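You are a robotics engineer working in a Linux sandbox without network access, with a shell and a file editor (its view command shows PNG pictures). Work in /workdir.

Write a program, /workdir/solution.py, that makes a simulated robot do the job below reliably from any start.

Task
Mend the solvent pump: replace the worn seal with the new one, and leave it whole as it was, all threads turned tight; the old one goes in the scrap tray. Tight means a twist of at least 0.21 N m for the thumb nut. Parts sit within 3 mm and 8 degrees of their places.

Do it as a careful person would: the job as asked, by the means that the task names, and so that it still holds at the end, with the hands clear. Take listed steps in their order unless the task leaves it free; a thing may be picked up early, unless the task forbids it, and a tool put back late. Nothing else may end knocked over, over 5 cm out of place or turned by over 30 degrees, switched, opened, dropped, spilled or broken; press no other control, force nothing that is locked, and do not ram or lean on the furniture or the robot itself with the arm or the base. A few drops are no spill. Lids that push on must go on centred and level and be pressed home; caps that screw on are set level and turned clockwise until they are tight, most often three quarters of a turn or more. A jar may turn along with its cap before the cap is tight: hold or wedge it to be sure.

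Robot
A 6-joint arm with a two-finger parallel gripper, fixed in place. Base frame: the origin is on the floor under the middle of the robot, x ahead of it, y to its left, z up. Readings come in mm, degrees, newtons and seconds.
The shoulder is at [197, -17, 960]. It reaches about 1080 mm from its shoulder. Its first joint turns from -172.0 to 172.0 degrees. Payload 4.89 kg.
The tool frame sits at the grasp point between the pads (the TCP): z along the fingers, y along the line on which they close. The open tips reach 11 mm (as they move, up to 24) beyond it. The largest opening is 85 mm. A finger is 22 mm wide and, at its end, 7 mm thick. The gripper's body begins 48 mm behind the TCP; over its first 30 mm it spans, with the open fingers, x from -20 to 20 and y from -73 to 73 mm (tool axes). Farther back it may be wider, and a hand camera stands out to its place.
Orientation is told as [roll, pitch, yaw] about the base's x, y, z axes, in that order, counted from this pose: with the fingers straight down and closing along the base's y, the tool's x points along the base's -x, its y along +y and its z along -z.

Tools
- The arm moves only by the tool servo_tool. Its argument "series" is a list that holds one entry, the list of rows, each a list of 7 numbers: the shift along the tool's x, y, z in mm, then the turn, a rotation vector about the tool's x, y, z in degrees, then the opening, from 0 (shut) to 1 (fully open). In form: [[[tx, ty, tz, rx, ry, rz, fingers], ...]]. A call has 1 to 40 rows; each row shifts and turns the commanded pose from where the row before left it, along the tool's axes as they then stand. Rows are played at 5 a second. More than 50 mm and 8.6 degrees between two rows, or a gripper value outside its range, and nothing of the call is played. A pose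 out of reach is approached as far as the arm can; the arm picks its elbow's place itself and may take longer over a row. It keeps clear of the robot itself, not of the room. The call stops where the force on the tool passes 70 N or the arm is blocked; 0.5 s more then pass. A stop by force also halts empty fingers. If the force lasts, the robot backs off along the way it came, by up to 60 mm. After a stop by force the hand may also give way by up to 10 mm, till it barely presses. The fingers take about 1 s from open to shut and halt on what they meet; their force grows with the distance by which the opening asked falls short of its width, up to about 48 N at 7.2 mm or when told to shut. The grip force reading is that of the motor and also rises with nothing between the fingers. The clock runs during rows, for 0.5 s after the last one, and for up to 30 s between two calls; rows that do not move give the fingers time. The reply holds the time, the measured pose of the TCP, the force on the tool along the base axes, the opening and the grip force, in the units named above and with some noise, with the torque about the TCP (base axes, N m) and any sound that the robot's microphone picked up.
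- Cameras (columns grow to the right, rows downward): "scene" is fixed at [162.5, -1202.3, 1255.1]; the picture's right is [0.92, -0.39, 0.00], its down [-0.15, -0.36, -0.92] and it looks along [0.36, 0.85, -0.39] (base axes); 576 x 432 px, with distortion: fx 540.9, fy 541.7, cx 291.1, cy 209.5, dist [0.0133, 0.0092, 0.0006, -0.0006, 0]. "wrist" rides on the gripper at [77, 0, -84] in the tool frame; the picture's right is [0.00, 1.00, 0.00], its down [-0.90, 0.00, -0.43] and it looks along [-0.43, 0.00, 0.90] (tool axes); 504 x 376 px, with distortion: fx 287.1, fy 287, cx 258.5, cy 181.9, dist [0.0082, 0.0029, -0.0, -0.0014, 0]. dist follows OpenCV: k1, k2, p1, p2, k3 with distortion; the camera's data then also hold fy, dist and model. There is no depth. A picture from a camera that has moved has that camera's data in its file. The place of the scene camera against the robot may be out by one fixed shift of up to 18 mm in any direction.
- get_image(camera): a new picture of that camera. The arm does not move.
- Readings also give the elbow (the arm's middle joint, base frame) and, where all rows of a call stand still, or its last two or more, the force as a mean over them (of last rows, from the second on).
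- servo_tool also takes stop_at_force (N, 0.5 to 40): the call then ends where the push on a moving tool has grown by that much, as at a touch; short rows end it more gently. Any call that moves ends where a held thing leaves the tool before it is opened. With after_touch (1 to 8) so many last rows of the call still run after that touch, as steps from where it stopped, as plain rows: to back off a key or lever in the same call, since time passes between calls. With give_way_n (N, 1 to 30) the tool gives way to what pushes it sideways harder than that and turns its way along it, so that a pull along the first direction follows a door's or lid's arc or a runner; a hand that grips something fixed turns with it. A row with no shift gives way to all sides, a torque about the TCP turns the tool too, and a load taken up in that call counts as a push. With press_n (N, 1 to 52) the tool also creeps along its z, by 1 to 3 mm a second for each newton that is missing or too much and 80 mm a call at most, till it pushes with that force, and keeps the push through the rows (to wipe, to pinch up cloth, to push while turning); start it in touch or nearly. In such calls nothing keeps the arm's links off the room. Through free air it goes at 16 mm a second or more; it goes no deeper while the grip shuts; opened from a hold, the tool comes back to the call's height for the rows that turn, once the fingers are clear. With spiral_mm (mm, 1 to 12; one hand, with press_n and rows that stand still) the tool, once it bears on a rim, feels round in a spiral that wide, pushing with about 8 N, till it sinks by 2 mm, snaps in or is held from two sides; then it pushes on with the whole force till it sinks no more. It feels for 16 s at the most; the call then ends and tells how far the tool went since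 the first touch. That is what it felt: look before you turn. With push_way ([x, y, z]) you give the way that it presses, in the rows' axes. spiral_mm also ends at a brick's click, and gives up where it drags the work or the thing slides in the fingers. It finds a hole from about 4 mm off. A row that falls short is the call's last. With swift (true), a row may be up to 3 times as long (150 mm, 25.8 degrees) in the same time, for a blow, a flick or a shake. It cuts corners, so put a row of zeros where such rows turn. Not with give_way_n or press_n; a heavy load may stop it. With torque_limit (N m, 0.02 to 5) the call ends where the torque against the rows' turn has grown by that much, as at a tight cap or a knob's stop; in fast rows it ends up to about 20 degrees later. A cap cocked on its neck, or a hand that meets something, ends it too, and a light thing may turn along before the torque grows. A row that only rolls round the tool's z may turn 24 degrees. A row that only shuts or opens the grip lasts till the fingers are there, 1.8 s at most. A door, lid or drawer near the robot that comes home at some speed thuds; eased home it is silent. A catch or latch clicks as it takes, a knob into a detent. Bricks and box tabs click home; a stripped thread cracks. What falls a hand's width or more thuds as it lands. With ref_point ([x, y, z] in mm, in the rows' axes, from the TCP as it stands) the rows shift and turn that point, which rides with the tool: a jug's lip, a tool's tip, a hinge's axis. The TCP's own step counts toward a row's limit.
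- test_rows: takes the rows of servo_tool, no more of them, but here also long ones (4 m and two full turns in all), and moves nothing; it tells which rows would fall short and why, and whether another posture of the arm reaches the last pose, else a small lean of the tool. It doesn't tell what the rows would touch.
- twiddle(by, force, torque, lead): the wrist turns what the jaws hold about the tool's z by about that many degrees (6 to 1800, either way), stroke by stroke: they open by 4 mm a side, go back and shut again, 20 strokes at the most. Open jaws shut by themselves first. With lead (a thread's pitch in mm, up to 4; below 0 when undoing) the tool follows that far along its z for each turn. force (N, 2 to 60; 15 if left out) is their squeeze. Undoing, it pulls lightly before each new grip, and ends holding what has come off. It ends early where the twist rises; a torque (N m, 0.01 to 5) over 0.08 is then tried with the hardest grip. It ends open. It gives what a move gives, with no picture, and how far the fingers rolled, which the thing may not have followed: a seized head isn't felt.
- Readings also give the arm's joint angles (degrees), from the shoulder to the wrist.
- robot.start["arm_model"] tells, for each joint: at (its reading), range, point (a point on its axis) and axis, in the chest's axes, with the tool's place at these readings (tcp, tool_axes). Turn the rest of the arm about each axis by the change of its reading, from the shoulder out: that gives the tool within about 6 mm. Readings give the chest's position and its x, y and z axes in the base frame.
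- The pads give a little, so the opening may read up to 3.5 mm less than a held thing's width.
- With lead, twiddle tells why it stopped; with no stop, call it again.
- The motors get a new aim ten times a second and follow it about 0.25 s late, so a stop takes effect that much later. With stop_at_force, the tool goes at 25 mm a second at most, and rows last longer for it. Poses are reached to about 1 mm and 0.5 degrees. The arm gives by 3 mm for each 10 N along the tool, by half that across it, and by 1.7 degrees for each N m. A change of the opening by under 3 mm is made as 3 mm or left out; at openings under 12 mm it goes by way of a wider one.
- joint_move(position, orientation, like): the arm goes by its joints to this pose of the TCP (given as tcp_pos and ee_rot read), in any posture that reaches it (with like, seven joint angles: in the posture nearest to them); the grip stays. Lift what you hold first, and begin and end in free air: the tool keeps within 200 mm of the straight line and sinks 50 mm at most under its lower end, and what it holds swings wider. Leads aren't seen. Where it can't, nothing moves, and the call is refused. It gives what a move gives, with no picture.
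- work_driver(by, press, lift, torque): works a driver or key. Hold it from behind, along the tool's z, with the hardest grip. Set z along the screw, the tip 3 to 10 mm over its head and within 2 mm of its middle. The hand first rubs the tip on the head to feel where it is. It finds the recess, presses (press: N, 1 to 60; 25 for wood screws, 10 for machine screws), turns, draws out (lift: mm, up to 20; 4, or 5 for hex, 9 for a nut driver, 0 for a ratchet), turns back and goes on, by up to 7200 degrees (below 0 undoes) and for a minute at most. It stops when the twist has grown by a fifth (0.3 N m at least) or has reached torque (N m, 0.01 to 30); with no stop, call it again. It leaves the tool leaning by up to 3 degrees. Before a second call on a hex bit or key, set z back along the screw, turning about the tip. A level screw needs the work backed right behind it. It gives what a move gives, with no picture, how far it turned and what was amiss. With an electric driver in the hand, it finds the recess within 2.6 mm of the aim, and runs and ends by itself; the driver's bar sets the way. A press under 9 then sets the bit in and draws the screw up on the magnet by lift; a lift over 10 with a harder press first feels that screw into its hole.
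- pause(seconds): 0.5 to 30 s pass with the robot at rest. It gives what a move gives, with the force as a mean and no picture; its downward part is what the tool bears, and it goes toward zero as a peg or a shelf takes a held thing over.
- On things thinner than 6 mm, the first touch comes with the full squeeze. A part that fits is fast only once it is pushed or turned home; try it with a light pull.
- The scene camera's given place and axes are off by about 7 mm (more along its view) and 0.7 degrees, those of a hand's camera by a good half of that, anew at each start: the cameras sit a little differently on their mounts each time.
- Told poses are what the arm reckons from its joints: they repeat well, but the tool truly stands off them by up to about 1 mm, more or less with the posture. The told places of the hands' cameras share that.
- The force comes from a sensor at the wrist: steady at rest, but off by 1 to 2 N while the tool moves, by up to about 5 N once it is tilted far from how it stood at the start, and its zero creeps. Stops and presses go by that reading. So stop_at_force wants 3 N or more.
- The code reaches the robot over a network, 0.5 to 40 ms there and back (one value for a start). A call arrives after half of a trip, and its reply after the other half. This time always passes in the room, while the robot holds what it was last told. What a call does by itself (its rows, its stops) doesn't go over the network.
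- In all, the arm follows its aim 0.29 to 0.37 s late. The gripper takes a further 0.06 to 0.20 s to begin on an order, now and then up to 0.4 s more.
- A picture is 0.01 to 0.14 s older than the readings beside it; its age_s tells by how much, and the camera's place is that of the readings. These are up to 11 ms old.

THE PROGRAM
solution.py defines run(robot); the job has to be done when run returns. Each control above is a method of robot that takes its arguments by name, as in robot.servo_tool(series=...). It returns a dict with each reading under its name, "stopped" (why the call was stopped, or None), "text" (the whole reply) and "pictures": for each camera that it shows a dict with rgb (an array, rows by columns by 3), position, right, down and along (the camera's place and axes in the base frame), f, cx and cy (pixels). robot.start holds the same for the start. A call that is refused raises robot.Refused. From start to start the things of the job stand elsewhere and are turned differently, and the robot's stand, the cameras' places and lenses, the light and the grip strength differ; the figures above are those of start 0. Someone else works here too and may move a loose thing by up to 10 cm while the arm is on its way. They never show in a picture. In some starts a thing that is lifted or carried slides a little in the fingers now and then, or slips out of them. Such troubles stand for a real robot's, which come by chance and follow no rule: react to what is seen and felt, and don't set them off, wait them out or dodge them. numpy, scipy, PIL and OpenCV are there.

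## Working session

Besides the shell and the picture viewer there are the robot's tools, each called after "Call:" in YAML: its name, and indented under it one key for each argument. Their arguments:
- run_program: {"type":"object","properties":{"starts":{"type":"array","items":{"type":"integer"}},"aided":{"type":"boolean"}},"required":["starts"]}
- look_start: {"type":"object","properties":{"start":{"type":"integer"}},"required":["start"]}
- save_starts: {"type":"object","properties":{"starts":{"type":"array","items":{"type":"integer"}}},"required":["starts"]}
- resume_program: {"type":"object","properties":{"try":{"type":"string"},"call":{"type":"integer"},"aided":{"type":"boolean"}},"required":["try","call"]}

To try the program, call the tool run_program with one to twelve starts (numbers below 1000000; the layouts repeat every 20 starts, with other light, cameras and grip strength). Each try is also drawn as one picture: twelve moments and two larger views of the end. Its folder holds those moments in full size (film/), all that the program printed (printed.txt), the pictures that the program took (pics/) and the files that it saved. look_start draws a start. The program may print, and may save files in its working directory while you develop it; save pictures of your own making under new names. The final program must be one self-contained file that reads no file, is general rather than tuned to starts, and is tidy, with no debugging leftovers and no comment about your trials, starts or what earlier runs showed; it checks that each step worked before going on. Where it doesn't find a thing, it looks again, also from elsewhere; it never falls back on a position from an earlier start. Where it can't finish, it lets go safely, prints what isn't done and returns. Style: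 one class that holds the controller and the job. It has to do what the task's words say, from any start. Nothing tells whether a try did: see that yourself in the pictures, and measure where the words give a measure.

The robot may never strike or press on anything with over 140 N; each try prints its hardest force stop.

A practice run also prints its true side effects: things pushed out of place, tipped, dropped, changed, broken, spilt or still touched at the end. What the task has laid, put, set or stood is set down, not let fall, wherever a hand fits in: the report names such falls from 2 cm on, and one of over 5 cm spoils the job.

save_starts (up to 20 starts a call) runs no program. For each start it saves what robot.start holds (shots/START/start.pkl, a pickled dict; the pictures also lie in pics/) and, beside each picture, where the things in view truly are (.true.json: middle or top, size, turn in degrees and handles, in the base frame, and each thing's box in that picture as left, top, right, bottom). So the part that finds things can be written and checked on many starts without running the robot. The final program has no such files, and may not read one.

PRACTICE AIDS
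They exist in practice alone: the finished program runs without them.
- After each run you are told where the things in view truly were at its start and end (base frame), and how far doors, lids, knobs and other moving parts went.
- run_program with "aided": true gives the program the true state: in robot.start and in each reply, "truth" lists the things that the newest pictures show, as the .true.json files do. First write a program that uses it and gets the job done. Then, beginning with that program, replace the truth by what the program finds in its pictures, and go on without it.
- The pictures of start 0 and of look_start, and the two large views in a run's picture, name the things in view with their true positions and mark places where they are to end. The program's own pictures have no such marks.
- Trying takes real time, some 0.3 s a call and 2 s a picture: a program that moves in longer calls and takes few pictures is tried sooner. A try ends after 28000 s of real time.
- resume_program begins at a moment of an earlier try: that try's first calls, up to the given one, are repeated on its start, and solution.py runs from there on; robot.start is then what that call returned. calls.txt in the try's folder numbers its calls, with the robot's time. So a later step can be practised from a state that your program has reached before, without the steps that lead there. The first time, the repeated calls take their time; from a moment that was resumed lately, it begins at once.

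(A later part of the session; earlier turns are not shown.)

```bash
cd /workdir && sed -n 1,380p dev/src.py
```

```text
"""Mends the solvent pump: the thumb nuts, clamp bar and head come off, the worn seal goes in the scrap tray,
the new seal goes on the plunger, and the pump is put together and tightened again.

Units are mm, degrees, N and N m. The pump's frame has its origin on the bench under the plunger, its first axis
towards the motor and its second along the clamp bar. A part's place is the middle of its underside.
"""
from types import SimpleNamespace

import cv2
import numpy as np
from scipy.ndimage import distance_transform_edt, map_coordinates
from scipy.optimize import least_squares
from scipy.spatial.transform import Rotation

# The arm
FINGERS_DOWN = np.diag([-1.0, 1.0, -1.0])
FULL_OPENING = 85.0
ARM_OFFSET = 133.0          # from the first joint's axis sideways to the arm's plane
WRIST_LENGTH = 242.0
UPRIGHT_REACH = 880.0       # farther out than this, the hand has to lean
STROKE = 332.0              # one turn of the wrist, from near one end of its range to near the other

# The pump
USUAL_BENCH_HEIGHT = 740.0
STUD_SPAN = 47.0
STUD_TOP = 132.0
PUMP_BLOCKS = [(0, 45, 75, 45), (0, 28, 62, 60), (80, 35, 27, 57), (0, 22, 62, STUD_TOP)]  # middle, half sizes, top
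PITCH = 1.0
THREAD_LENGTH = 6.0
TIGHT = 0.34

# The job
CARRY_HEIGHT = 195.0
SURVEY_HEIGHT = 340.0
ATTEMPTS = 6
MAP_CELL = 4.0
MAP_CORNER = np.array([-260.0, -560.0])
MAP_SIZE = (190, 280)


class Mishap(Exception):
    """A step went wrong in a way that another attempt may put right."""


# ---------------------------------------------------------------- geometry

def unit(vectors):
    return vectors / np.linalg.norm(vectors, axis=-1, keepdims=True)


def wrap(angle):
    return (angle + 180.0) % 360.0 - 180.0


def ramp(values, zero, one):
    return np.clip((values - zero) / (one - zero), 0.0, 1.0)


def up(height):
    return np.array([0.0, 0.0, height])


def turned(vector):
    return Rotation.from_rotvec(vector, degrees=True).as_matrix()


def turn_of(matrix):
    return Rotation.from_matrix(matrix).as_rotvec(degrees=True)


def heading_of(frame):
    return np.degrees(np.arctan2(-frame[0, 1], frame[1, 1]))


def ring(centre, radius, count=40, arc=None):
    """Points on a level circle or arc, each followed by the direction of the edge there."""
    angles = np.radians(np.linspace(*arc, count) if arc else np.linspace(0, 360, count, endpoint=False))
    outward = np.c_[np.cos(angles), np.sin(angles), np.zeros(count)]
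    return np.c_[np.asarray(centre) + radius * outward, np.cross(up(1), outward)]


def line(start, end, count):
    """Points on a straight edge, each followed by its direction."""
    return np.c_[np.linspace(start, end, count), np.tile(unit(np.subtract(end, start)), (count, 1))]


def rectangle(half_length, half_width, height, corner):
    return np.vstack([line((corner - half_length, side * half_width, height),
                           (half_length - corner, side * half_width, height), 20) for side in (-1, 1)] +
                     [line((side * half_length, corner - half_width, height),
                           (side * half_length, half_width - corner, height), 12) for side in (-1, 1)])


def lattice(firsts, seconds, height):
    return np.array([(first, second, height) for first in firsts for second in seconds], float)


def hand_outline(opening):
    """The points of the hand that come nearest to its surroundings, from the TCP, with the fingers down."""
    half = opening / 2
    fingers = [(11, half + 7, -23), (8, half + 10, -15), (13, half + 22, 17), (13, half + 29, 23), (13, 70, 60)]
    return np.vstack([lattice((-x, 0, x), (-y, y), z) for x, y, z in fingers] +
                     [ring(up(80), 45, 8)[:, :3], lattice((-100, -77, -55), (-25, 0, 25), 68)])


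# ---------------------------------------------------------------- what the things look like

def round_part(radius, height, colour, rings, **handling):
    """Probes are points that should show a colour; rings are the height and radius of its round edges."""
    return dict(radius=radius, half_length=0.0, height=height, headings=[0.0],
                probes=[(colour, ring(up(height), 0.72 * radius, 12)[:, :3]),
                        ("bench", ring(up(height), radius + 6, 16)[:, :3])],
                edges=np.vstack([ring(up(z), r, int(12 + 2 * r)) for z, r in rings]), **handling)


# hold: the TCP over the part's underside; opening, squeeze: of the jaws; seat, entry: heights on the pump
NUT = round_part(14, 15, "warm", [(15, 13.75), (15, 3.3)], hold=26, opening=40, squeeze=22, seat=112, entry=STUD_TOP)
HEAD = round_part(22, 40, "not bench", [(40, 21.8), (62, 4.8)], hold=40, opening=60, squeeze=36, seat=60, entry=90)
NEW_SEAL = round_part(12, 12, "green", [(12, 11.8), (12, 5.7)], hold=26, opening=36, squeeze=19, seat=60, entry=90)
WORN_SEAL = round_part(12, 12, "warm", [(12, 11.8), (12, 5.5)], hold=26, opening=36, squeeze=19, seat=60, entry=90)
BAR = dict(radius=14, half_length=48.0, height=12, headings=range(0, 180, 4),
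           probes=[("navy", lattice((-25, 25, -56, -36, -14, 14, 36, 56), (-9, 9), 12)),
                   ("bench", np.vstack([lattice((-50, -20, 20, 50), (-22, 22), 12), lattice((-69, 69), (-7, 7), 12)]))],
           edges=np.vstack([rectangle(62, 14, 12, 2), ring(up(12), 7.5, 24)] +
                           [ring((side * STUD_SPAN, 0, 12), 3.6, 16) for side in (-1, 1)]),
           hold=26, opening=44, squeeze=20, seat=100, entry=STUD_TOP)
TRAY = dict(radius=45, half_length=15.0, height=25, headings=range(0, 180, 6),
            probes=[("red", lattice((0, -52, -26, 26, 52), (0, -37, 37), 20)),
                    ("bench", np.vstack([lattice((-40, 0, 40), (-57, 57), 20), lattice((-72, 72), (-25, 0, 25), 20)]))],
            edges=rectangle(60, 45, 25, 10))
PUMP_PROBES = [("brass", lattice((0, -7, 7), (STUD_SPAN, STUD_SPAN - 7, STUD_SPAN + 7), 121)),
               ("brass", lattice((0, -7, 7), (-STUD_SPAN, -STUD_SPAN - 7, -STUD_SPAN + 7), 121)),
               ("navy", lattice((-10, 10), (-26, -16, 16, 26), 108)),
               ("pale", lattice((-38, 38), (-65, 65), 38)),
               ("bench", np.vstack([lattice((-85,), (-100, -50, 0, 50, 100), 0), lattice((-40, 40), (-130, 130), 0)]))]
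PUMP_EDGES = np.vstack([ring((0, side * STUD_SPAN, 127), 13.75, 48) for side in (-1, 1)] + [ring(up(122), 4.8, 16)] +
                       [line((u, side * 12, 112), (u, side * 30, 112), 6) for u in (-14, 14) for side in (-1, 1)])


# ---------------------------------------------------------------- pictures

def colours(rgb):
    """For each colour that matters, how surely each pixel shows it, from 0 to 1."""
    red, green, blue = np.moveaxis(rgb, -1, 0)
    total = red + green + blue + 15
    blueness, redness = (blue - red) / total, (red - green) / total
    greenness = ramp((green - np.maximum(red, blue)) / total, 0.02, 0.08)
    bench = ramp(blueness, -0.01, 0.04) * ramp(blueness, 0.3, 0.22) * (1 - greenness)
    return {"brass": ramp((green - blue) / total, 0.12, 0.2) * ramp(redness, -0.02, 0.02) * ramp(redness, 0.34, 0.26),
            "warm": ramp(blueness, -0.04, -0.12) * ramp((green - blue) / total, 0.02, 0.06) * (1 - greenness),
            "navy": ramp(blueness, 0.2, 0.3),
            "green": cv2.dilate(greenness, np.ones((3, 3), np.uint8)),
            "red": ramp((red - np.maximum(green, blue)) / total, 0.2, 0.3) * ramp(abs(green - blue) / total, 0.12, 0.07),
            "pale": ramp(total, 150, 300) * ramp(blueness, -0.2, -0.12) * ramp(blueness, 0.06, 0.02),
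            "bench": bench,
            "not bench": 1 - bench}


def make_view(picture):
    rgb = cv2.GaussianBlur(picture["rgb"].astype(np.float32), (0, 0), 0.8)
    axes = Rotation.from_matrix(np.array([picture["right"], picture["down"], picture["along"]], float).T).as_matrix()
    lens = np.array([[picture["f"], 0, picture["cx"]], [0, picture.get("fy", picture["f"]), picture["cy"]], [0, 0, 1.0]])
    return SimpleNamespace(rgb=rgb, colours=colours(rgb), eye=np.array(picture["position"], float), axes=axes,
                           lens=lens, dist=np.array(picture.get("dist", np.zeros(5)), float))


def remounted(view, mount):
    """The view with its camera shifted and turned, in the camera's own axes, by the six numbers of the mount."""
    return SimpleNamespace(**{**vars(view), "eye": view.eye + view.axes @ mount[:3], "axes": view.axes @ turned(mount[3:])})


def project(view, points):
    local = (points - view.eye) @ view.axes
    x, y = np.moveaxis(np.clip(local[..., :2] / np.maximum(local[..., 2:], 1e-3), -2, 2), -1, 0)
    k1, k2, p1, p2, k3 = view.dist
    r2 = x * x + y * y
    radial = 1 + r2 * (k1 + r2 * (k2 + r2 * k3))
    bent = np.stack([x * radial + 2 * p1 * x * y + p2 * (r2 + 2 * x * x),
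                     y * radial + 2 * p2 * x * y + p1 * (r2 + 2 * y * y)], -1)
    return bent * np.diag(view.lens)[:2] + view.lens[:2, 2]


def on_level(view, pixels, height):
    """Where the rays through the pixels meet a level plane."""
    flat = cv2.undistortPoints(pixels.reshape(-1, 1, 2).astype(float), view.lens, view.dist).reshape(-1, 2)
    rays = np.c_[flat, np.ones(len(flat))] @ view.axes.T
    return view.eye + rays * ((height - view.eye[2]) / np.minimum(rays[:, 2:], -1e-3))


def sample(image, pixels, outside=0.0):
    if image.ndim == 3:
        return np.stack([sample(image[..., channel], pixels, outside) for channel in range(image.shape[2])], -1)
    return map_coordinates(image, [pixels[..., 1], pixels[..., 0]], order=1, cval=outside)


def candidates(view, probes, headings, around, reach, apart):
    """Up to four (score, place, heading), level with a point and near it, at which the probes show their colours."""
    colour, anchor = probes[0][0], probes[0][1][0]
    pixels = np.argwhere(view.colours[colour] > 0.5)[:, ::-1]
    seeds = on_level(view, pixels, around[2] + anchor[2]) if len(pixels) else np.empty((0, 3))
    seeds = seeds[np.linalg.norm((seeds - around)[:, :2], axis=1) < reach + np.linalg.norm(anchor[:2])]
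    seeds = np.unique(np.c_[np.round(seeds[:, :2] / 2) * 2, seeds[:, 2].round(3)], axis=0)
    seeds = seeds[::1 + len(seeds) * len(headings) // 100000]
    table = []
    for heading in headings:
        frame = turned(up(heading))
        places = seeds - frame @ anchor
        shares = [sample(view.colours[name], project(view, places[:, None] + points @ frame.T)).mean(1)
                  for name, points in probes]
        table.append(np.c_[np.prod(0.1 + 0.9 * np.array(shares), axis=0), places, np.full(len(places), heading)])
    table, found = np.vstack(table), []
    table = table[np.linalg.norm(table[:, 1:4] - around, axis=1) < reach]
    while len(table) and len(found) < 4:
        best = table[table[:, 0].argmax()]
        near = np.linalg.norm(table[:, 1:4] - best[1:4], axis=1) < apart
        alike = table[near & (table[:, 0] >= 0.97 * best[0]) & (abs(table[:, 4] - best[4]) < 15)].mean(0)
        found.append((best[0], alike[1:4], alike[4]))
        table = table[~near]
    return found


def drawn(view, edges, place, frame):
    """The view, the pixels on which a thing's edges fall in it, and the direction across the edge at each."""
    points = place + edges[:, :3] @ frame.T
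    pixels = project(view, points)
    along = unit(project(view, points + 0.2 * edges[:, 3:] @ frame.T) - pixels + 1e-9)
    return view, pixels, np.c_[-along[:, 1], along[:, 0]]


def step_across(view, pixels, across):
    """How much the colour changes across each pixel, and how much that is for the brightness there."""
    one, other = sample(view.rgb, pixels + 0.8 * across, np.nan), sample(view.rgb, pixels - 0.8 * across, np.nan)
    change = np.linalg.norm(one - other, axis=-1)
    return np.nan_to_num(change), np.nan_to_num(change / (np.linalg.norm(one + other, axis=-1) / 2 + 60))


def best_shift(view, pixels, across, reach):
    steps = np.arange(-reach, reach + 1.0)
    shifts = np.stack(np.meshgrid(steps, steps), -1).reshape(-1, 2)
    contrast = step_across(view, pixels + shifts[:, None], across)[1]
    return shifts[np.sqrt(np.minimum(contrast, 0.25)).mean(1).argmax()]


def nearest_edges(view, pixels, across, reach):
    """For each pixel, the clearest edge near it in the picture, and how clear that is."""
    steps = np.arange(-reach, reach + 0.01, 0.125)
    change, contrast = step_across(view, pixels[:, None] + steps[:, None] * across[:, None], across[:, None])
    peaks = np.zeros_like(change)
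    peaks[:, 1:-1] = contrast[:, 1:-1] * (change[:, 1:-1] >= np.maximum(change[:, 2:], change[:, :-2]))
    best = (np.sqrt(peaks) * np.exp(-(steps / reach) ** 2)).argmax(1)
    return pixels + steps[best, None] * across, ramp(peaks[np.arange(len(best)), best], 0.025, 0.1)


def fit_edges(draw, start, slack, search):
    """Adjusts the numbers that draw takes, each by about its slack, until the drawn edges lie on those pictured.

    Gives the share of the edges that then match, and the numbers."""
    values = np.array(start, float)
    for reach, search, tolerance in ((2.0, search, 8.0), (3.0, 0, 0.6), (2.5, 0, 0.6), (2.0, 0, 0.6), (1.5, 0, 0.6)):
        sights = draw(values)
        found = [nearest_edges(view, pixels + best_shift(view, pixels, across, search), across, reach)
                 for view, pixels, across in sights]
        goals, clarity = (np.concatenate(column) for column in zip(*found))
        across = np.vstack([sight[2] for sight in sights])

        def misses(trial):
            return ((np.vstack([sight[1] for sight in draw(trial)]) - goals) * across).sum(1)

        for _ in range(3):
            weights = np.sqrt(clarity / (1 + (misses(values) / tolerance) ** 2))
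            values = least_squares(lambda trial: np.r_[weights * misses(trial), 2 * (trial - start) / slack],
                                   values, method="lm", max_nfev=3 * (len(values) + 1)).x
    return np.mean(clarity * (abs(misses(values)) < 1.0)), values


def fit_part(view, part, place, frame, slack, search):
    """Refines a part's place and frame; the slack is for shifts along the frame's axes and turns about them."""
    edges = part.edges
    if not part.half_length:
        facing = (view.eye - place) @ frame
        bearing = np.degrees(np.arctan2(facing[1], facing[0]))
        edges = np.vstack([edges, ring(up(0), part.radius - 0.2, 10, (bearing - 50, bearing + 50))])

    def pose(values):
        return place + frame @ values[:3], frame @ turned(values[3:])

    match, values = fit_edges(lambda trial: [drawn(view, edges, *pose(trial))], np.zeros(6), np.array(slack), search)
    return (match, *pose(values))


# ---------------------------------------------------------------- the controller and the job

class PumpMender:
    def __init__(self, robot):
        self.robot = robot
        self.now = robot.start
        self.pivot = np.add(robot.start["chest position"], robot.start["arm_model"]["point"][0])
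        self.aim, self.aim_axes = self.position(), self.axes()
        self.opening = robot.start["finger_gap"]
        self.held = None
        self.mount = np.zeros(6)
        self.origin = up(USUAL_BENCH_HEIGHT)
        self.heading = 0.0
        self.bare = np.zeros(MAP_SIZE, bool)
        self.nuts = [self.make_part("right thumb nut", NUT, side=-1), self.make_part("left thumb nut", NUT, side=1)]
        self.bar = self.make_part("clamp bar", BAR)
        self.head = self.make_part("pump head", HEAD)
        self.worn_seal = self.make_part("worn seal", WORN_SEAL)
        self.new_seal = self.make_part("new seal", NEW_SEAL, on_pump=False)
        self.tray = self.make_part("scrap tray", TRAY, on_pump=False)

    @staticmethod
    def make_part(name, kind, side=0, on_pump=True):
        return SimpleNamespace(name=name, side=side, on_pump=on_pump, place=None, heading=0.0, **kind)

    # ------------------------------------------------------------ the arm

    def position(self):
        return np.array(self.now["tcp_pos"], float)

    def axes(self):
        return Rotation.from_euler("xyz", self.now["ee_rot"], degrees=True).as_matrix() @ FINGERS_DOWN

    def polar(self, point):
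        """The bearing and distance of a point from the first joint's axis."""
        x, y = (point - self.pivot)[:2]
        return np.degrees(np.arctan2(y, x)), np.hypot(x, y)

    def wrist_angle(self, point, yaw):
        bearing, distance = self.polar(point)
        return wrap(bearing - np.degrees(np.arcsin(min(1.0, ARM_OFFSET / distance))) - yaw)

    def row(self, shift=(0, 0, 0), turn=(0, 0, 0)):
        return [*map(float, shift), *map(float, turn), min(1.0, self.opening / FULL_OPENING)]

    def roll_rows(self, angle, pitch=0.0):
        """Rows that roll the hand clockwise, seen from above, following a thread of this pitch."""
        count = int(abs(angle) // 23.5) + 1
        return [self.row(up(pitch * angle / 360 / count), up(angle / count))] * count

    def servo(self, rows, **options):
        """Plays rows and keeps track of the commanded pose; tells whether the call was stopped."""
        self.now = self.robot.servo_tool(series=[rows], **options)
        stopped = self.now["stopped"] or ""
        for row in rows:
            self.aim, self.aim_axes = self.aim + self.aim_axes @ row[:3], self.aim_axes @ turned(row[3:6])
        give = 0.0 if stopped or "press_n" in options else 0.6 + np.abs(self.now["force"]) * (0.15, 0.15, 0.3)
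        self.aim = self.position() + np.clip(self.aim - self.position(), -give, give)
        if stopped or np.linalg.norm(turn_of(self.aim_axes.T @ self.axes())) > 0.8:
            self.aim_axes = self.axes()
        if self.held and ("left the tool" in stopped or self.now["finger_gap"] < 2 * self.held.radius - 3.5):
            part, self.held = self.held, None
            self.note_dropped(part)
            raise Mishap(f"the {part.name} slipped out of the fingers")
        return bool(stopped)

    def move(self, point, yaw=None, lean=0.0, step=40.0, **options):
        """Goes straight to a point, turning the hand on the way; tells whether something stopped it."""
        start, start_axes = self.aim, self.aim_axes
        yaw = heading_of(start_axes) if yaw is None else yaw
        spin = wrap(yaw - heading_of(start_axes))
        wrist = self.now["joint angles"][-1] + wrap(self.polar(point)[0] - self.polar(start)[0]) - spin
        if abs(wrist) > 172:
            spin += 360 * round((wrist - self.wrist_angle(point, yaw)) / 360)
        end_axes = turned(up(yaw)) @ turned((0, -lean, 0)) @ FINGERS_DOWN
        tilt = turn_of(start_axes.T @ turned(up(-spin)) @ end_axes)
        count = int(max(np.linalg.norm(point - start) / step, (abs(spin) + np.linalg.norm(tilt)) / 8)) + 1
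        poses = [(start + share * (point - start), turned(up(share * spin)) @ start_axes @ turned(share * tilt))
                 for share in np.linspace(0, 1, count + 1)]
        rows = [self.row((there - here) @ axes, turn_of(axes.T @ next_axes))
                for (here, axes), (there, next_axes) in zip(poses, poses[1:])] + [self.row()]
        return any(self.servo(rows[first:first + 40], **options) for first in range(0, len(rows), 40))

    def go(self, point, yaw=None, lean=0.0, step=40.0, **options):
        """Moves through what should be free air, and makes sure that the hand got there."""
        for _ in range(3):
            if self.move(point, yaw, lean, step, **options):
                raise Mishap("the hand met something on its way")
            if np.linalg.norm(self.position() - point) < 2.5:
                return
```

```bash
cd /workdir && sed -n 380,800p dev/src.py
```

```text
                return
        raise Mishap("the hand fell short of its aim")

    def above(self, point, height=CARRY_HEIGHT):
        return np.array([point[0], point[1], self.origin[2] + height])

    def rise(self, lean=0.0):
        if self.aim[2] < self.origin[2] + CARRY_HEIGHT - 3:
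            self.go(self.above(self.aim), lean=lean, step=20 if self.held else 40)

    def travel(self, point, yaw, height=CARRY_HEIGHT, lean=0.0):
        """Goes up out of the way, then across to a height over a point."""
        self.rise()
        self.go(self.above(point, height), yaw, lean, step=25 if self.held else 40)

    def set_jaws(self, opening):
        self.opening = opening
        self.servo([self.row()])

    def grip(self, part):
        self.set_jaws(part.squeeze)
        if abs(self.now["finger_gap"] - 2 * part.radius + 1) > 2.5:
            raise Mishap(f"the fingers did not close on the {part.name}")

    def release(self):
        part, self.held = self.held, None
        self.set_jaws(part.opening)

    # ------------------------------------------------------------ looking

    def frame(self):
        return turned(up(self.heading))

    def at(self, u, v, height=0.0):
        """A point of the pump's frame in the robot's."""
        return self.origin + self.frame() @ (u, v, height)

    def seat_of(self, part):
        return self.at(0, part.side * STUD_SPAN, part.seat)

    def across_pump(self):
        """The yaw at which the fingers close across the clamp bar."""
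        return min((self.heading - 90, self.heading + 90), key=lambda yaw: abs(self.wrist_angle(self.origin, yaw)))

    def picture(self, camera="wrist"):
        return make_view(self.robot.get_image(camera=camera)["pictures"][camera])

    def look(self):
        """A view from the hand's camera; with an empty hand it also brings the map of the bare bench up to date."""
        view = remounted(self.picture(), self.mount)
        if not self.held:
            self.update_map(view)
        return view

    def map_cells(self):
        cells = np.moveaxis(np.indices(MAP_SIZE), 0, -1) * MAP_CELL + MAP_CORNER
        return self.origin + cells @ self.frame()[:, :2].T

    def update_map(self, view):
        shown = np.zeros(view.rgb.shape[:2], np.float32)
        shown[2:int(view.lens[1, 2] + 0.07 * view.lens[1, 1]), 2:-2] = 1    # the fingers hide what lies lower down
        for middle, half_u, half_v, top in PUMP_BLOCKS:
            corners = np.vstack([lattice((middle - half_u - 4, middle + half_u + 4), (-half_v - 4, half_v + 4), height)
                                 for height in (0, top)])
            outline = project(view, self.origin + corners @ self.frame().T)
            cv2.fillConvexPoly(shown, cv2.convexHull(outline.astype(np.int32)), 0)
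        cells = self.map_cells()
        pixels = project(view, cells)
        seen = sample(shown, pixels) > 0.9
        self.bare[seen] = sample(cv2.medianBlur(view.colours["bench"], 5), pixels)[seen] > 0.4

    def pump_clearance(self, points):
        u, v, height = np.moveaxis((points - self.origin) @ self.frame(), -1, 0)
        return np.min([np.max([abs(u - middle) - half_u, abs(v) - half_v, height - top], axis=0)
                       for middle, half_u, half_v, top in PUMP_BLOCKS], axis=0)

    def clearance(self, points, apart_from=None):
        """How far the points are from the pump and from whatever else covers the bench, taken as a steep heap."""
        cells = self.map_cells()
        bare = self.bare | (self.pump_clearance(cells) < 20)
        if apart_from:
            local = (cells - apart_from.place) @ turned(up(apart_from.heading))
            beyond = np.maximum(abs(local[..., 0]) - apart_from.half_length, 0)
            bare |= np.hypot(beyond, local[..., 1]) < apart_from.radius + 0.6 * apart_from.height + 6
        distance = MAP_CELL * (distance_transform_edt(bare) - distance_transform_edt(~bare))
        local = (points - self.origin) @ self.frame()
        heap = sample(distance, (local[..., 1::-1] - MAP_CORNER[::-1]) / MAP_CELL, -100.0) + 0.4 * local[..., 2]
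        return np.minimum(heap, self.pump_clearance(points))

    def sight(self, part, view, around, reach):
        """Looks in a view for a part that stands on the bench; notes its place and tells whether it is there."""
        found = []
        for score, place, heading in candidates(view, part.probes, part.headings, self.above(around, 0), reach, 15):
            if score > 0.3 and self.pump_clearance(place) > 5:
                match, place, frame = fit_part(view, part, place, turned(up(heading)), (8, 8, 0.1, 0.1, 0.1, 6), 5)
                if match > 0.5:
                    found.append((score * match - np.linalg.norm((place - around)[:2]) / 1000, place, heading_of(frame)))
        if not found:
            return False
        _, part.place, heading = max(found, key=lambda item: item[0])
        if part.half_length:
            part.heading = heading + 180 * round(wrap(part.heading - heading) / 180)
        return True

    def lookouts(self):
        """Points and yaws from which the whole bench round the pump is seen."""
        return [(self.at(u, v), self.heading + turn) for u, v, turn in
                ((0, 0, 0), (130, 160, 0), (110, -160, 0), (60, 260, 90), (40, -260, -90), (30, 0, 90), (30, 0, -90))]

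    def find(self, part):
        """Looks for a loose thing where it was last seen, and then all over the bench."""
        if part.place is not None:
            bearing, distance = self.polar(part.place)
            point = part.place - turned(up(bearing)) @ (max(0, distance - UPRIGHT_REACH + 100), 0, 0)
            for height, yaw in ((CARRY_HEIGHT, self.heading), (CARRY_HEIGHT + 70, self.across_pump())):
                self.travel(point, yaw, height)
                if self.sight(part, self.look(), part.place, 130):
                    return
        for point, yaw in self.lookouts():
            self.travel(point, yaw, SURVEY_HEIGHT)
            if self.sight(part, self.look(), self.origin, 520):
                return
        raise Mishap(f"the {part.name} is nowhere to be seen")

    def note_dropped(self, part):
        part.on_pump, part.place = False, self.above(self.position(), 0)

    def held_offset(self, part):
        """From the TCP to the underside of the held part, as the camera sees it now."""
        frame = self.axes() @ FINGERS_DOWN
        expected = self.position() - frame @ up(part.gripped_at)
        match, place, seen = fit_part(self.look(), part, expected, frame, (8, 0.3, 4, 0.1, 6, 0.1), 12)
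        if match < 0.4:
            return expected - self.position()
        if np.linalg.norm(turn_of(frame.T @ seen)) > 5:
            raise Mishap(f"the {part.name} hangs askew in the fingers")
        return place - self.position()

    # ------------------------------------------------------------ finding the pump

    def pump_guesses(self, view):
        found = candidates(view, PUMP_PROBES, range(0, 360, 4), self.above(self.pivot, 0), 1100, 80)
        return [(score, place, heading + 180 * (abs(wrap(heading - self.polar(place)[0])) > 90))
                for score, place, heading in found]

    def swing_to(self, point, yaw):
        """Goes round the robot, high up, to a point that may lie far off."""
        (start, near), (end, far) = self.polar(self.aim), self.polar(point)
        for share in np.linspace(0, 1, int(abs(end - start) // 50) + 2)[1:]:
            waypoint = self.pivot + turned(up(start + share * (end - start))) @ (near + share * (far - near), 0, 0)
            self.travel(waypoint, yaw - (1 - share) * (end - start), SURVEY_HEIGHT)

    def find_pump(self):
        """Tries what looks like the pump in the scene picture, then all round the robot; gives a view of it."""
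        self.set_jaws(FULL_OPENING)
        guesses = [(place - turned(up(heading)) @ (40, 0, 0), heading)
                   for _, place, heading in self.pump_guesses(self.picture("scene"))[:2]]
        guesses += [(self.pivot + turned(up(bearing)) @ (560, 0, 0), bearing) for bearing in range(-100, 101, 25)]
        for point, yaw in guesses:
            if 300 < self.polar(point)[1] < UPRIGHT_REACH - 50:
                self.swing_to(point, yaw)
                view = self.picture()
                for score, place, heading in self.pump_guesses(view)[:1]:
                    if score > 0.15:
                        self.origin, self.heading = place, heading
                        return view
        raise Mishap("the pump is nowhere to be seen")

    def fit_pump(self, views):
        """Fits the pump's place and heading, and with them how the camera truly sits on the hand."""
        def draw(values):
            return [drawn(remounted(view, values[3:]), PUMP_EDGES, self.above(values, 0), turned(up(values[2])))
                    for view in views]

        slack = np.array([10, 10, 5, 4, 4, 4, 0.5, 0.5, 0.5])
        fits = []
        for depth in (0, -7, 7, -14, 14):
            fits.append(fit_edges(draw, np.r_[self.origin[:2], self.heading, 0, 0, depth, 0, 0, 0], slack, 24))
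            if fits[-1][0] > 0.8:
                break
        match, values = max(fits, key=lambda fit: fit[0])
        if match < 0.65:
            raise Mishap("the close views do not match the pump")
        self.origin, self.heading, self.mount = self.above(values, 0), values[2], values[3:]

    def measure_pump(self):
        """Finds the pump, looks at it from three sides, and feels the height of a stud."""
        views = [self.find_pump()]
        for wrist in (105, 0, -105):
            self.travel(self.origin, self.wrist_angle(self.origin, wrist), CARRY_HEIGHT)
            views.append(self.picture())
        self.fit_pump(views)
        self.opening = 0.0
        stud = self.at(0, -STUD_SPAN, STUD_TOP + 24)
        self.travel(stud, self.heading)
        self.go(stud + up(12), stop_at_force=4)
        if not self.move(stud - up(15), step=1.5, stop_at_force=4):
            raise Mishap("the stud is not where it was seen")
        self.origin = self.origin + up(self.position()[2] - stud[2])
        self.rise()
        self.fit_pump(views)

    def survey(self):
        """Maps the bench and makes sure that the new seal and the tray are there."""
        self.opening = FULL_OPENING
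        for point, yaw in self.lookouts()[:3]:
            self.travel(point, yaw, SURVEY_HEIGHT)
            view = self.look()
            for thing in (self.new_seal, self.tray):
                if thing.place is None:
                    self.sight(thing, view, self.origin, 520)
        for thing in (self.new_seal, self.tray):
            if thing.place is None:
                self.find(thing)

    # ------------------------------------------------------------ handling parts on the bench

    def parking_place(self, part):
        """The bare spot nearest to the pump that has room for the part and the hand, and the yaw for it."""
        spots = self.origin + lattice(range(-100, 241, 10), range(-360, 361, 10), 0) @ self.frame().T
        spots = spots[[330 < self.polar(spot)[1] < UPRIGHT_REACH - 80 for spot in spots]]
        ends = lattice((-part.half_length, 0, part.half_length), (0,), 0)
        hand = hand_outline(part.opening) + up(part.hold)
        options = []
        for yaw in (self.heading, self.across_pump()):
            frame = turned(up(yaw))
            room = np.minimum(self.clearance(spots[:, None] + ends @ frame.T).min(1) - part.radius - 45,
                              self.clearance(spots[:, None] + hand @ frame.T).min(1) - 20)
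            cost = np.linalg.norm(spots - self.at(40, 0), axis=1) - 10 * np.minimum(room, 0)
            options.append((cost.min(), room[cost.argmin()], spots[cost.argmin()], yaw))
        _, room, spot, yaw = min(options, key=lambda option: option[0])
        if room < -25:
            raise Mishap(f"there is no room on the bench for the {part.name}")
        return spot, yaw

    def set_down(self, part, spot, yaw, lean=0.0):
        """Lowers the held part until it stands, and lets go."""
        self.travel(spot, yaw, lean=lean)
        standing = spot + up(part.gripped_at)
        self.go(standing + up(22), yaw, lean, step=25)
        if not self.move(standing - up(6), yaw, lean, step=3, stop_at_force=4):
            raise Mishap(f"nothing took the weight of the {part.name}")
        part.place, part.heading = spot, yaw
        self.release()
        self.rise(lean)

    def best_grasp(self, part):
        """The yaw, and the height of the TCP over the bench, that leave the hand most room at a part."""
        turns = (0, 180) if part.half_length else range(-180, 180, 10)
        options = [(part.heading + turn, part.hold + higher, abs(turn) / 60 + higher) for turn in turns
                   for higher in (0, 4) if abs(self.wrist_angle(part.place, part.heading + turn)) < 165]
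        hands = np.array([part.place + up(hold) + hand_outline(part.opening) @ turned(up(yaw)).T
                          for yaw, hold, _ in options])
        room = np.minimum(self.clearance(hands, apart_from=part).min(1), 12)
        return options[np.argmax(3 * room - [option[2] for option in options])][:2]

    def pick_up(self, part):
        """Takes a part from the bench, looking once more just before the fingers go down round it."""
        self.opening = FULL_OPENING
        self.find(part)
        yaw, hold = self.best_grasp(part)
        self.opening = part.opening
        self.travel(part.place, yaw)
        self.go(part.place + up(hold + part.height + 35))
        heading = part.heading
        if not self.sight(part, self.look(), part.place, 10):
            raise Mishap(f"the {part.name} is no longer where it was")
        self.go(part.place + up(hold + part.height + 12), yaw + part.heading - heading)
        self.go(part.place + up(hold), step=5, stop_at_force=6)
        self.grip(part)
        self.held, part.gripped_at, part.twist = part, hold, wrap(yaw - heading)
        self.rise()

    # ------------------------------------------------------------ taking the pump apart

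    def stroke(self, nut, height, angle, last_rows=(), **options):
        """With open jaws, goes to a height and winds the wrist back; then grips the nut and turns it."""
        self.opening = nut.opening
        self.servo([self.row()])
        self.go(self.seat_of(nut) + up(height))
        self.servo(self.roll_rows(-np.sign(angle) * STROKE / 2 - self.now["joint angles"][-1]) + [self.row()] * 2)
        resting = self.now["mean force"][2]
        self.grip(nut)
        return resting, self.servo(self.roll_rows(angle, PITCH) + list(last_rows), **options)

    def unscrew(self, nut):
        """Turns a nut anticlockwise, stroke by stroke, until it follows a light pull."""
        for count in range(12):
            height = nut.hold + min(THREAD_LENGTH, count * PITCH * STROKE / 360)
            resting, _ = self.stroke(nut, height, -STROKE)
            self.servo([self.row(up(-2.5))] + [self.row()] * 2)
            if resting - self.now["mean force"][2] < 2.5:
                return
            self.servo([self.row(up(2.5))])
        raise Mishap(f"the {nut.name} does not come off its stud")

    def pull_off(self, part):
        """Takes a part off the pump, straight up."""
        seat = self.seat_of(part)
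        self.opening = part.opening
        self.travel(seat, self.heading if part.side else self.across_pump())
        self.go(seat + up(part.hold + min(part.height, 30) + 14))
        self.go(seat + up(part.hold), step=5, stop_at_force=6)
        if part.side:
            self.unscrew(part)
        else:
            self.grip(part)
        self.held, part.gripped_at = part, part.hold
        self.go(self.above(seat, part.entry + part.hold + 6), step=4, stop_at_force=20)
        part.on_pump = False
        self.rise()

    def take_off(self, part):
        if part.on_pump:
            self.opening = FULL_OPENING
            self.travel(self.at(40, 0), self.heading, SURVEY_HEIGHT)
            self.look()
            spot, yaw = self.parking_place(part)
            self.pull_off(part)
            self.set_down(part, spot, yaw)

    def scrap(self, seal):
        self.opening = FULL_OPENING
        self.find(self.tray)
        if seal.on_pump:
            self.pull_off(seal)
        else:
            self.pick_up(seal)
        bearing, distance = self.polar(self.tray.place)
        lean = np.degrees(np.arcsin(np.clip((distance - UPRIGHT_REACH) / WRIST_LENGTH, 0, 0.5)))
        back = turned(up(bearing)) @ (seal.gripped_at * np.sin(np.radians(lean)), 0, 0)
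        self.set_down(seal, self.tray.place - back + up(4), bearing if lean else self.heading, lean)

    # ------------------------------------------------------------ putting it together

    def insert(self, part, yaw, seat):
        """Lowers the held part on to its seat, feeling round for the hole wherever it catches."""
        self.travel(seat, yaw)
        offset = self.held_offset(part)
        home = seat - offset
        self.go(home + up(self.origin[2] + part.entry + 6 - seat[2]), yaw, step=20)
        for _ in range(4):
            stopped = self.move(home - up(4), yaw, step=2, stop_at_force=5)
            if stopped and self.position()[2] < home[2] + 4:
                return
            if not stopped:
                break
            self.servo([self.row()] * 3, press_n=8, spiral_mm=4)
            home[:2] = self.position()[:2]
        raise Mishap(f"the {part.name} does not go on")

    def run_down(self, nut):
        """Turns a nut that rests on its thread clockwise until it meets the bar."""
        for count in range(12):
            height = nut.hold + 1 + max(0.0, THREAD_LENGTH - count * PITCH * STROKE / 360)
            if self.stroke(nut, height, STROKE, torque_limit=0.15)[1]:
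                self.set_jaws(nut.opening)
                return
        raise Mishap(f"the {nut.name} does not run down its thread")

    def put_on(self, part):
        if not part.on_pump:
            self.pick_up(part)
            seat = self.seat_of(part) + up(THREAD_LENGTH if part.side else 0)
            self.insert(part, self.heading if part.side else self.across_pump(), seat)
            part.on_pump = True
            self.release()
        if part.side:
            self.run_down(part)
        self.rise()
        self.look()

    def twist(self):
        readings = [self.robot.pause(seconds=0.5)["wrist_torque"][2] for _ in range(2)]
        return np.mean(readings)

    def tighten(self, nut):
        """With the hardest grip, turns a nut on in small steps until it holds against the twist."""
        seat = self.seat_of(nut)
        self.opening = nut.opening
        self.travel(seat, self.wrist_angle(seat, -60))
        self.go(seat + up(nut.hold + 22))
        self.go(seat + up(nut.hold + 1), step=5, stop_at_force=6)
        resting = self.twist()
        self.set_jaws(12)
        for _ in range(60):
            self.servo(self.roll_rows(3.0) + [self.row()])
            if self.now["wrist_torque"][2] - resting > TIGHT and self.twist() - resting > TIGHT - 0.03:
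                self.set_jaws(nut.opening)
                self.rise()
                return
        raise Mishap(f"the {nut.name} does not get tight")

    # ------------------------------------------------------------ the job

    def recover(self):
        """Gets back to an empty hand, clear of everything."""
        if self.held:
            part = self.held
            self.rise()
            part.on_pump = False
            self.set_down(part, *self.parking_place(part))
        elif self.aim[2] < self.origin[2] + CARRY_HEIGHT - 3:
            self.set_jaws(max(self.opening, self.now["finger_gap"] + 10))
            self.rise()

    def persist(self, action, *things):
        """Tries a step until it works, clearing up after each mishap; tells whether it did."""
        for _ in range(ATTEMPTS):
            try:
                self.recover()
                action(*things)
                return True
            except (Mishap, self.robot.Refused) as mishap:
                print(f"Setback: {mishap}.")
        return False

    def mend(self):
        steps = [("find the pump", self.measure_pump), ("find the new seal and the scrap tray", self.survey)]
        steps += [(f"take off the {part.name}", self.take_off, part) for part in (*self.nuts, self.bar, self.head)]
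        steps += [("put the worn seal in the scrap tray", self.scrap, self.worn_seal)]
```

```bash
cd /workdir && sed -n 800,815p dev/src.py; cat dev/base.py; cat dev/data.py; cat /tmp/t8.py; cat /tmp/t6.py; ls runs | tail -30
```

```text
        steps += [("put the worn seal in the scrap tray", self.scrap, self.worn_seal)]
        steps += [(f"put on the {part.name}", self.put_on, part)
                  for part in (self.new_seal, self.head, self.bar, *self.nuts)]
        steps += [(f"tighten the {nut.name}", self.tighten, nut) for nut in self.nuts]
        while steps and self.persist(*steps[0][1:]):
            steps.pop(0)
        self.persist(self.rise)
        print("Not done: " + "; ".join(step[0] for step in steps) + "." if steps else "The pump is mended.")


def run(robot):
    PumpMender(robot).mend()
import numpy as np, cv2, time
from scipy.spatial.transform import Rotation as Rot
_log=open('log.txt','w')
def print(*a): _log.write(' '.join(map(str,a))+'\n'); _log.flush()
R0=np.diag([-1.,1.,-1.])
def rot_of(r): return Rot.from_euler('xyz',r['ee_rot'],degrees=True).as_matrix()@R0
def down(yaw,pitch=0,roll=0):
    return Rot.from_euler('xyz',[roll,pitch,yaw],degrees=True).as_matrix()@R0
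class B:
    def __init__(s,robot,gap=None):
        s.robot=robot; s.r=robot.start
        if 'tcp_pos' not in s.r: s.r=robot.pause(seconds=0.5)
        s.grip=min(1,(gap or s.r['finger_gap'])/85); s.sync()
    def sync(s): s.cp,s.cR=s.p,s.R
    @property
    def p(s): return np.array(s.r['tcp_pos'],float)
    @property
    def R(s): return rot_of(s.r)
    def rows(s,p,R=None,grip=None,step=40,astep=8,n=None):
        R=s.cR if R is None else R
        if grip is not None: s.grip=grip/85
        p0,Ra=s.cp,s.cR
        rv=Rot.from_matrix(Ra.T@R).as_rotvec()
        d=np.array(p,float)-p0
        if n is None: n=int(max(1,np.ceil(np.linalg.norm(d)/step),np.ceil(np.degrees(np.linalg.norm(rv))/astep)))
        out=[]
        for i in range(n):
            Ri=Ra@Rot.from_rotvec(rv*i/n).as_matrix()
            out.append([*map(float,Ri.T@d/n),*map(float,np.degrees(rv)/n),float(s.grip)])
        return out
    def servo(s,rows,tag='',**k):
        s.r=s.robot.servo_tool(series=[rows],**k)
        for r in rows:
            s.cp=s.cp+s.cR@np.array(r[:3]); s.cR=s.cR@Rot.from_rotvec(r[3:6],degrees=True).as_matrix()
        s.grip=rows[-1][6]
        s.show(tag)
        if s.r['stopped'] or 'press_n' in k: s.sync()
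        elif np.linalg.norm(s.r['force'][:2])<2 and abs(s.r['force'][2])<4.5: s.cp=s.p+np.clip(s.cp-s.p,-.6,.6)
        return s.r
    def show(s,tag=''):
        r=s.r
        extra={k:v for k,v in r.items() if not k.startswith('stopped') and k not in ('mean force','stopped','text','time_s','tcp_pos','ee_rot','force','wrist_torque','finger_gap','grasp_force','joint angles','elbow',"joints allow a turn about the tool's z of",'chest position','chest axes','truth','pictures')}
        print(tag,'t',r['time_s'],'p',r['tcp_pos'],'e',np.round(s.p-s.cp,1),'rot',r['ee_rot'],'F',r['force'],'T',r.get('wrist_torque'),'gap',r['finger_gap'],'gf',r['grasp_force'],(r['stopped'] or '')[:70],extra or '')
    def still(s,n=1): return [[0,0,0,0,0,0,float(s.grip)]]*n
    def go(s,p,R=None,grip=None,step=40,tag='go',hold=0,**k):
        rows=s.rows(p,R,grip,step)
        return s.servo(rows+s.still(hold),tag,**k)
    def dz(s,dz,**k): return s.go(s.cp+[0,0,dz],**k)
    def jaws(s,mm,tag='jaws'):
        s.grip=mm/85
        return s.servo(s.still(),tag)
    def roll(s,deg,dz=0,step=23.5):
        n=int(np.ceil(abs(deg)/step)); return [[0,0,dz/n,0,0,deg/n,float(s.grip)]]*n
    def pic(s,cam='wrist',tag=''):
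        r=s.robot.get_image(camera=cam); s.last=r
        if tag: print('PIC',tag,[(t['name'],*t.get('centre'),t.get('yaw'),t.get('tilt')) for t in r.get('truth',[]) if t['name'] in('thumb nut','clamp bar','pump head','new seal','worn seal') and tag.split()[0] in t['name']])
        return r['pictures'][cam]
    def things(s,name,r=None):
        return [t for t in (r or s.robot.start)['truth'] if t['name']==name]
    @property
    def j6(s): return s.r['joint angles'][6]
import json,glob,numpy as np
from PIL import Image
def load(f):
    d=json.load(open(f[:-4]+'.json')); d['rgb']=np.array(Image.open(f).convert('RGB')); return d
def survey(i):
    d=f'/workdir/runs/{"009" if i<10 else "010"}_start{i}'
    T={}
    for t in json.load(open(d+'/truth.json')): T.setdefault(t['name'],t)
    return load(d+'/pics/000_scene.png'),[load(f) for f in sorted(glob.glob(d+'/pics/*wrist.png'))[1:]],T
def meta(run):
    return {m['n']:m for m in map(json.loads,open(f'/workdir/runs/{run}/meta.jsonl'))}
def shot_file(run,n):
    fs=[f for f in sorted(glob.glob(f'/workdir/runs/{run}/pics/*.png'),key=lambda f:int(f.split('/')[-1].split('_')[0])) if not f.split('/')[-1].startswith('000')]
    return fs[list(meta(run)).index(n)]
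def shot(run,n): return load(shot_file(run,n))
import sys,time,pickle; sys.path.insert(0,'/workdir/dev')
from src import *; from data import *
from collections import defaultdict
class R: pass
K={'thumb nut':NUT,'pump head':HEAD,'new seal':NEW_SEAL,'worn seal':WORN_SEAL,'clamp bar':BAR}
RING={'thumb nut':[(15,13.75),(15,3.3),(0,13.8)],'pump head':[(40,21.8),(62,4.8),(0,21.8)],'new seal':[(12,11.8),(12,5.7),(0,11.8),(12,10.2),(12,7.5)]}
st=defaultdict(list)
for i in (1,6,7,8,10,11):
    run=f'011_start{i}'; Ms=meta(run); r=R(); r.start=pickle.load(open(f'/workdir/shots/{i}/start.pkl','rb')); m=PumpMender(r)
    ns=[n for n in Ms if Ms[n]['cam']=='wrist'][:4]; last=list(Ms.values())[-1]
    m.origin=np.r_[last['origin'][:2],740]; m.heading=last['heading']
    m.fit_pump([make_view(shot(run,n)) for n in ns]); print(i,np.round(m.origin,1),np.round(m.mount,2))
    for n,M in Ms.items():
        if not M['step'].startswith('put_on'): continue
        name=[k for k in K if k in M['step']][0]; part=SimpleNamespace(**K[name])
        T=[t for t in M['truth'] if t['name']==name]
        if not T: continue
        t=min(T,key=lambda t:np.linalg.norm(np.array(t['centre'])-M['tcp']))
        if t['tilt']>3: continue
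        true=np.array(t['centre'])-[0,0,{'pump head':31}.get(name,part.height/2)]
        v=remounted(make_view(shot(run,n)),m.mount)
        if M['held']:
            F=Rotation.from_euler('xyz',M['rot'],degrees=True).as_matrix()
            q,p,f=fit_part(v,part,np.array(M['tcp'])-F@up(part.hold),F,(8,.3,4,.1,6,.1),12); kind='held'
            e=np.r_[(p-true)@F,turn_of(F.T@f)[1]]
        elif true[2]<745 and np.linalg.norm(true[:2]-M['tcp'][:2])<15:
            true[2]=740; c=candidates(v,part.probes,part.headings,true,12,15)
            if not c: print('no cand',run,n); continue
            q,p,f=fit_part(v,part,c[0][1],turned(up(c[0][2])),(8,8,.1,.1,.1,6),5); kind='hover' if M['tcp'][2]<900 else 'high'
            e=np.r_[p-true,c[0][0]]
        else: continue
        st[name,kind].append(np.r_[q,e])
        if kind=='hover' and name in RING:
            out=[]
            for z,rr in RING[name]:
                fc=(v.eye-p); b=np.degrees(np.arctan2(fc[1],fc[0]))
                E=ring(up(z),rr,30) if z else ring(up(0),rr,10,(b-50,b+50))
                _,px,ac=drawn(v,E,p,np.eye(3)); g,cl=nearest_edges(v,px,ac,2.0)
                out.append(np.median(np.linalg.norm(on_level(v,g,740+z)[:,:2]-p[:2],axis=1)))
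            st[name,'radii'].append(out)
np.set_printoptions(suppress=True,linewidth=150)
for k,a in sorted(st.items()):
    a=np.array(a); print(k,len(a),'min0',a[:,0].min().round(2),'mean',a.mean(0).round(2),'sd',a.std(0).round(2))
import sys,time; sys.path.insert(0,'/workdir/dev')
from src import *; from data import *
import pickle
class R: pass
for i in range(20):
    sc,ws,T=survey(i); P=np.array(T['pump head']['centre']); th=T['pump head']['yaw']+90
    r=R(); r.start=pickle.load(open(f'/workdir/shots/{i}/start.pkl','rb')); m=PumpMender(r)
    t=time.time()
    g=m.pump_guesses(make_view(sc)); s=f'{i:2d} scene {g[0][0]:.2f}/{g[1][0]:.2f} {np.round((g[0][1]-P)[:2])} {wrap(g[0][2]-th):.0f}'
    g=m.pump_guesses(make_view(ws[0])); s+=f' wrist {g[0][0]:.2f}/{g[1][0] if len(g)>1 else 0:.2f} {np.round((g[0][1]-P)[:2])} {wrap(g[0][2]-th):.0f}'
    m.origin,m.heading=g[0][1:]
    m.fit_pump([make_view(ws[k]) for k in (0,3,4,5)]); s+=f' fit {np.round((m.origin-P)[:2],1)} {wrap(m.heading-th):.2f} {np.round(m.mount,1)}'
    for part,n in ((m.new_seal,'new seal'),(m.tray,'scrap tray')):
        s+=' | '
        for k in (0,1,2):
            ok=m.sight(part,remounted(make_view(ws[k]),m.mount),m.origin,520)
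            s+=f'{np.linalg.norm((part.place-T[n]["centre"])[:2]):.1f} ' if ok else '- '
    print(s,f'{time.time()-t:.1f}s')
009_start4
009_start5
009_start6
009_start7
009_start8
009_start9
010_start10
010_start11
010_start12
010_start13
010_start14
010_start15
010_start16
010_start17
010_start18
010_start19
011_start0
011_start1
011_start10
011_start11
011_start2
011_start3
011_start4
011_start5
011_start6
011_start7
011_start8
011_start9
012_start0
012_start1
```

View /workdir/start0/pics/000_scene.png

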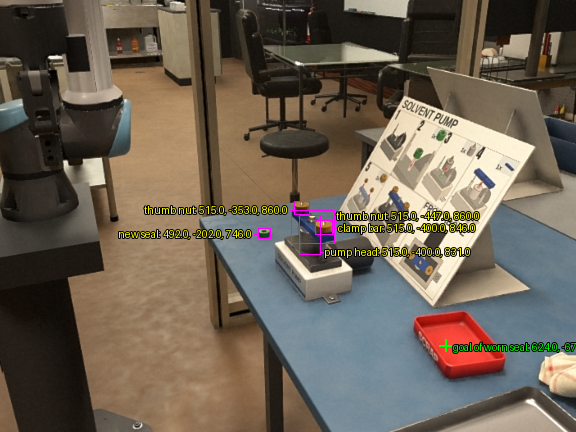

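```bash
cd /workdir && ls runs/011_start1 runs/011_start1/film runs/011_start1/pics | head -80; grep -n "PRINT\|=====\|left the\|thud" runs/011_start1/log.txt | cut -c1-260; grep -n "PRINT\|left the\|thud" runs/011_start0/log.txt | cut -c1-260; ls *.png /tmp/*.png | head -50
```

```text
runs/011_start1:
calls.txt
film
film.png
log.txt
meta.jsonl
pics
printed.txt
solution.py

runs/011_start1/film:
00_0s.png
01_26s.png
02_52s.png
03_91s.png
04_120s.png
05_154s.png
06_192s.png
07_243s.png
08_306s.png
09_423s.png
10_526s.png
11_621s.png

runs/011_start1/pics:
000_scene.json
000_scene.png
000_wrist.json
000_wrist.png
002_scene.json
002_scene.png
005_wrist.json
005_wrist.png
008_wrist.json
008_wrist.png
010_wrist.json
010_wrist.png
013_wrist.json
013_wrist.png
020_wrist.json
020_wrist.png
023_wrist.json
023_wrist.png
025_wrist.json
025_wrist.png
027_wrist.json
027_wrist.png
105_wrist.json
105_wrist.png
174_wrist.json
174_wrist.png
184_wrist.json
184_wrist.png
199_wrist.json
199_wrist.png
213_wrist.json
213_wrist.png
217_wrist.json
217_wrist.png
223_wrist.json
223_wrist.png
226_wrist.json
226_wrist.png
232_wrist.json
232_wrist.png
236_wrist.json
236_wrist.png
242_wrist.json
242_wrist.png
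248_wrist.json
248_wrist.png
250_wrist.json
250_wrist.png
253_wrist.json
253_wrist.png
259_wrist.json
259_wrist.png
262_wrist.json
262_wrist.png
264_wrist.json
1:===== measure_pump 
19:===== survey 
28:===== take_off right thumb nut
90:===== take_off left thumb nut
152:===== take_off clamp bar
162:#150 servo 9  t 299.4 [493.8, -538.1, 930.7] [0.2, 0.1, -90.2] j6 27.9 F [-0.2, -0.2, 0.2] Tz 0.0 gap 17.5 0.0 stopped in row 9: the held thing left the tool; the commanded pose is now the measured one heard: thud
163:PRINT Setback: the clamp bar slipped out of the fingers.
164:===== take_off pump head
179:===== scrap worn seal
194:===== put_on new seal
205:PRINT Setback: the hand met something on its way.
218:PRINT Setback: the hand met something on its way.
241:===== put_on pump head
253:#219 servo 9  t 416.1 [466.0, -198.7, 929.2] [0.3, -0.1, -90.1] j6 46.7 F [0.4, -0.5, -0.3] Tz 0.0 gap 36.3 0.1 stopped in row 9: the held thing left the tool; the commanded pose is now the measured one
254:PRINT Setback: the pump head slipped out of the fingers.
284:PRINT Setback: the pump head is no longer where it was.
314:PRINT Setback: the pump head is nowhere to be seen.
344:PRINT Setback: the pump head is no longer where it was.
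377:PRINT Setback: the pump head is no longer where it was.
411:PRINT Setback: the pump head is no longer where it was.
412:===== rise 
415:PRINT Not done: put on the pump head; put on the clamp bar; put on the right thumb nut; put on the left thumb nut; tighten the right thumb nut; tighten the left thumb nut.
41:PRINT Setback: the hand met something on its way.
43:PRINT Setback: the right thumb nut slipped out of the fingers.
105:#93 servo 7  t 167.2 [624.4, -289.9, 783.9] [0.4, 0.0, -0.4] j6 -39.1 F [0.4, 0.4, 0.2] Tz 0.01 gap 20.7 0.1 stopped in row 7: the held thing left the tool; the commanded pose is now the measured one
106:PRINT Setback: the left thumb nut slipped out of the fingers.
118:PRINT Setback: the hand met something on its way.
119:#103 servo 5  t 183.1 [514.4, -399.3, 927.7] [0.1, -0.3, -90.2] j6 36.2 F [-0.8, -0.1, 0.1] Tz -0.01 gap 17.6 0.1 stopped in row 4: the held thing left the tool; the commanded pose is now the measured one
120:PRINT Setback: the clamp bar slipped out of the fingers.
132:PRINT Setback: the hand met something on its way.
134:PRINT Setback: the hand met something on its way.
136:PRINT Setback: the hand met something on its way.
138:PRINT Setback: the hand met something on its way.
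140:PRINT Setback: the pump head slipped out of the fingers.
151:PRINT Setback: the hand fell short of its aim.
160:PRINT Setback: the hand met something on its way.
170:PRINT Setback: the hand fell short of its aim.
179:PRINT Setback: the hand met something on its way.
189:PRINT Setback: the hand fell short of its aim.
198:PRINT Setback: the hand met something on its way.
202:PRINT Not done: put the worn seal in the scrap tray; put on the new seal; put on the pump head; put on the clamp bar; put on the right thumb nut; put on the left thumb nut; tighten the right thumb nut; tighten the left thumb nut.
/tmp/a.png
/tmp/b.png
/tmp/m.png
/tmp/sc0.png
/tmp/sc1.png
/tmp/sc2.png
/tmp/sc3.pngls: cannot access '*.png': No such file or directory
```

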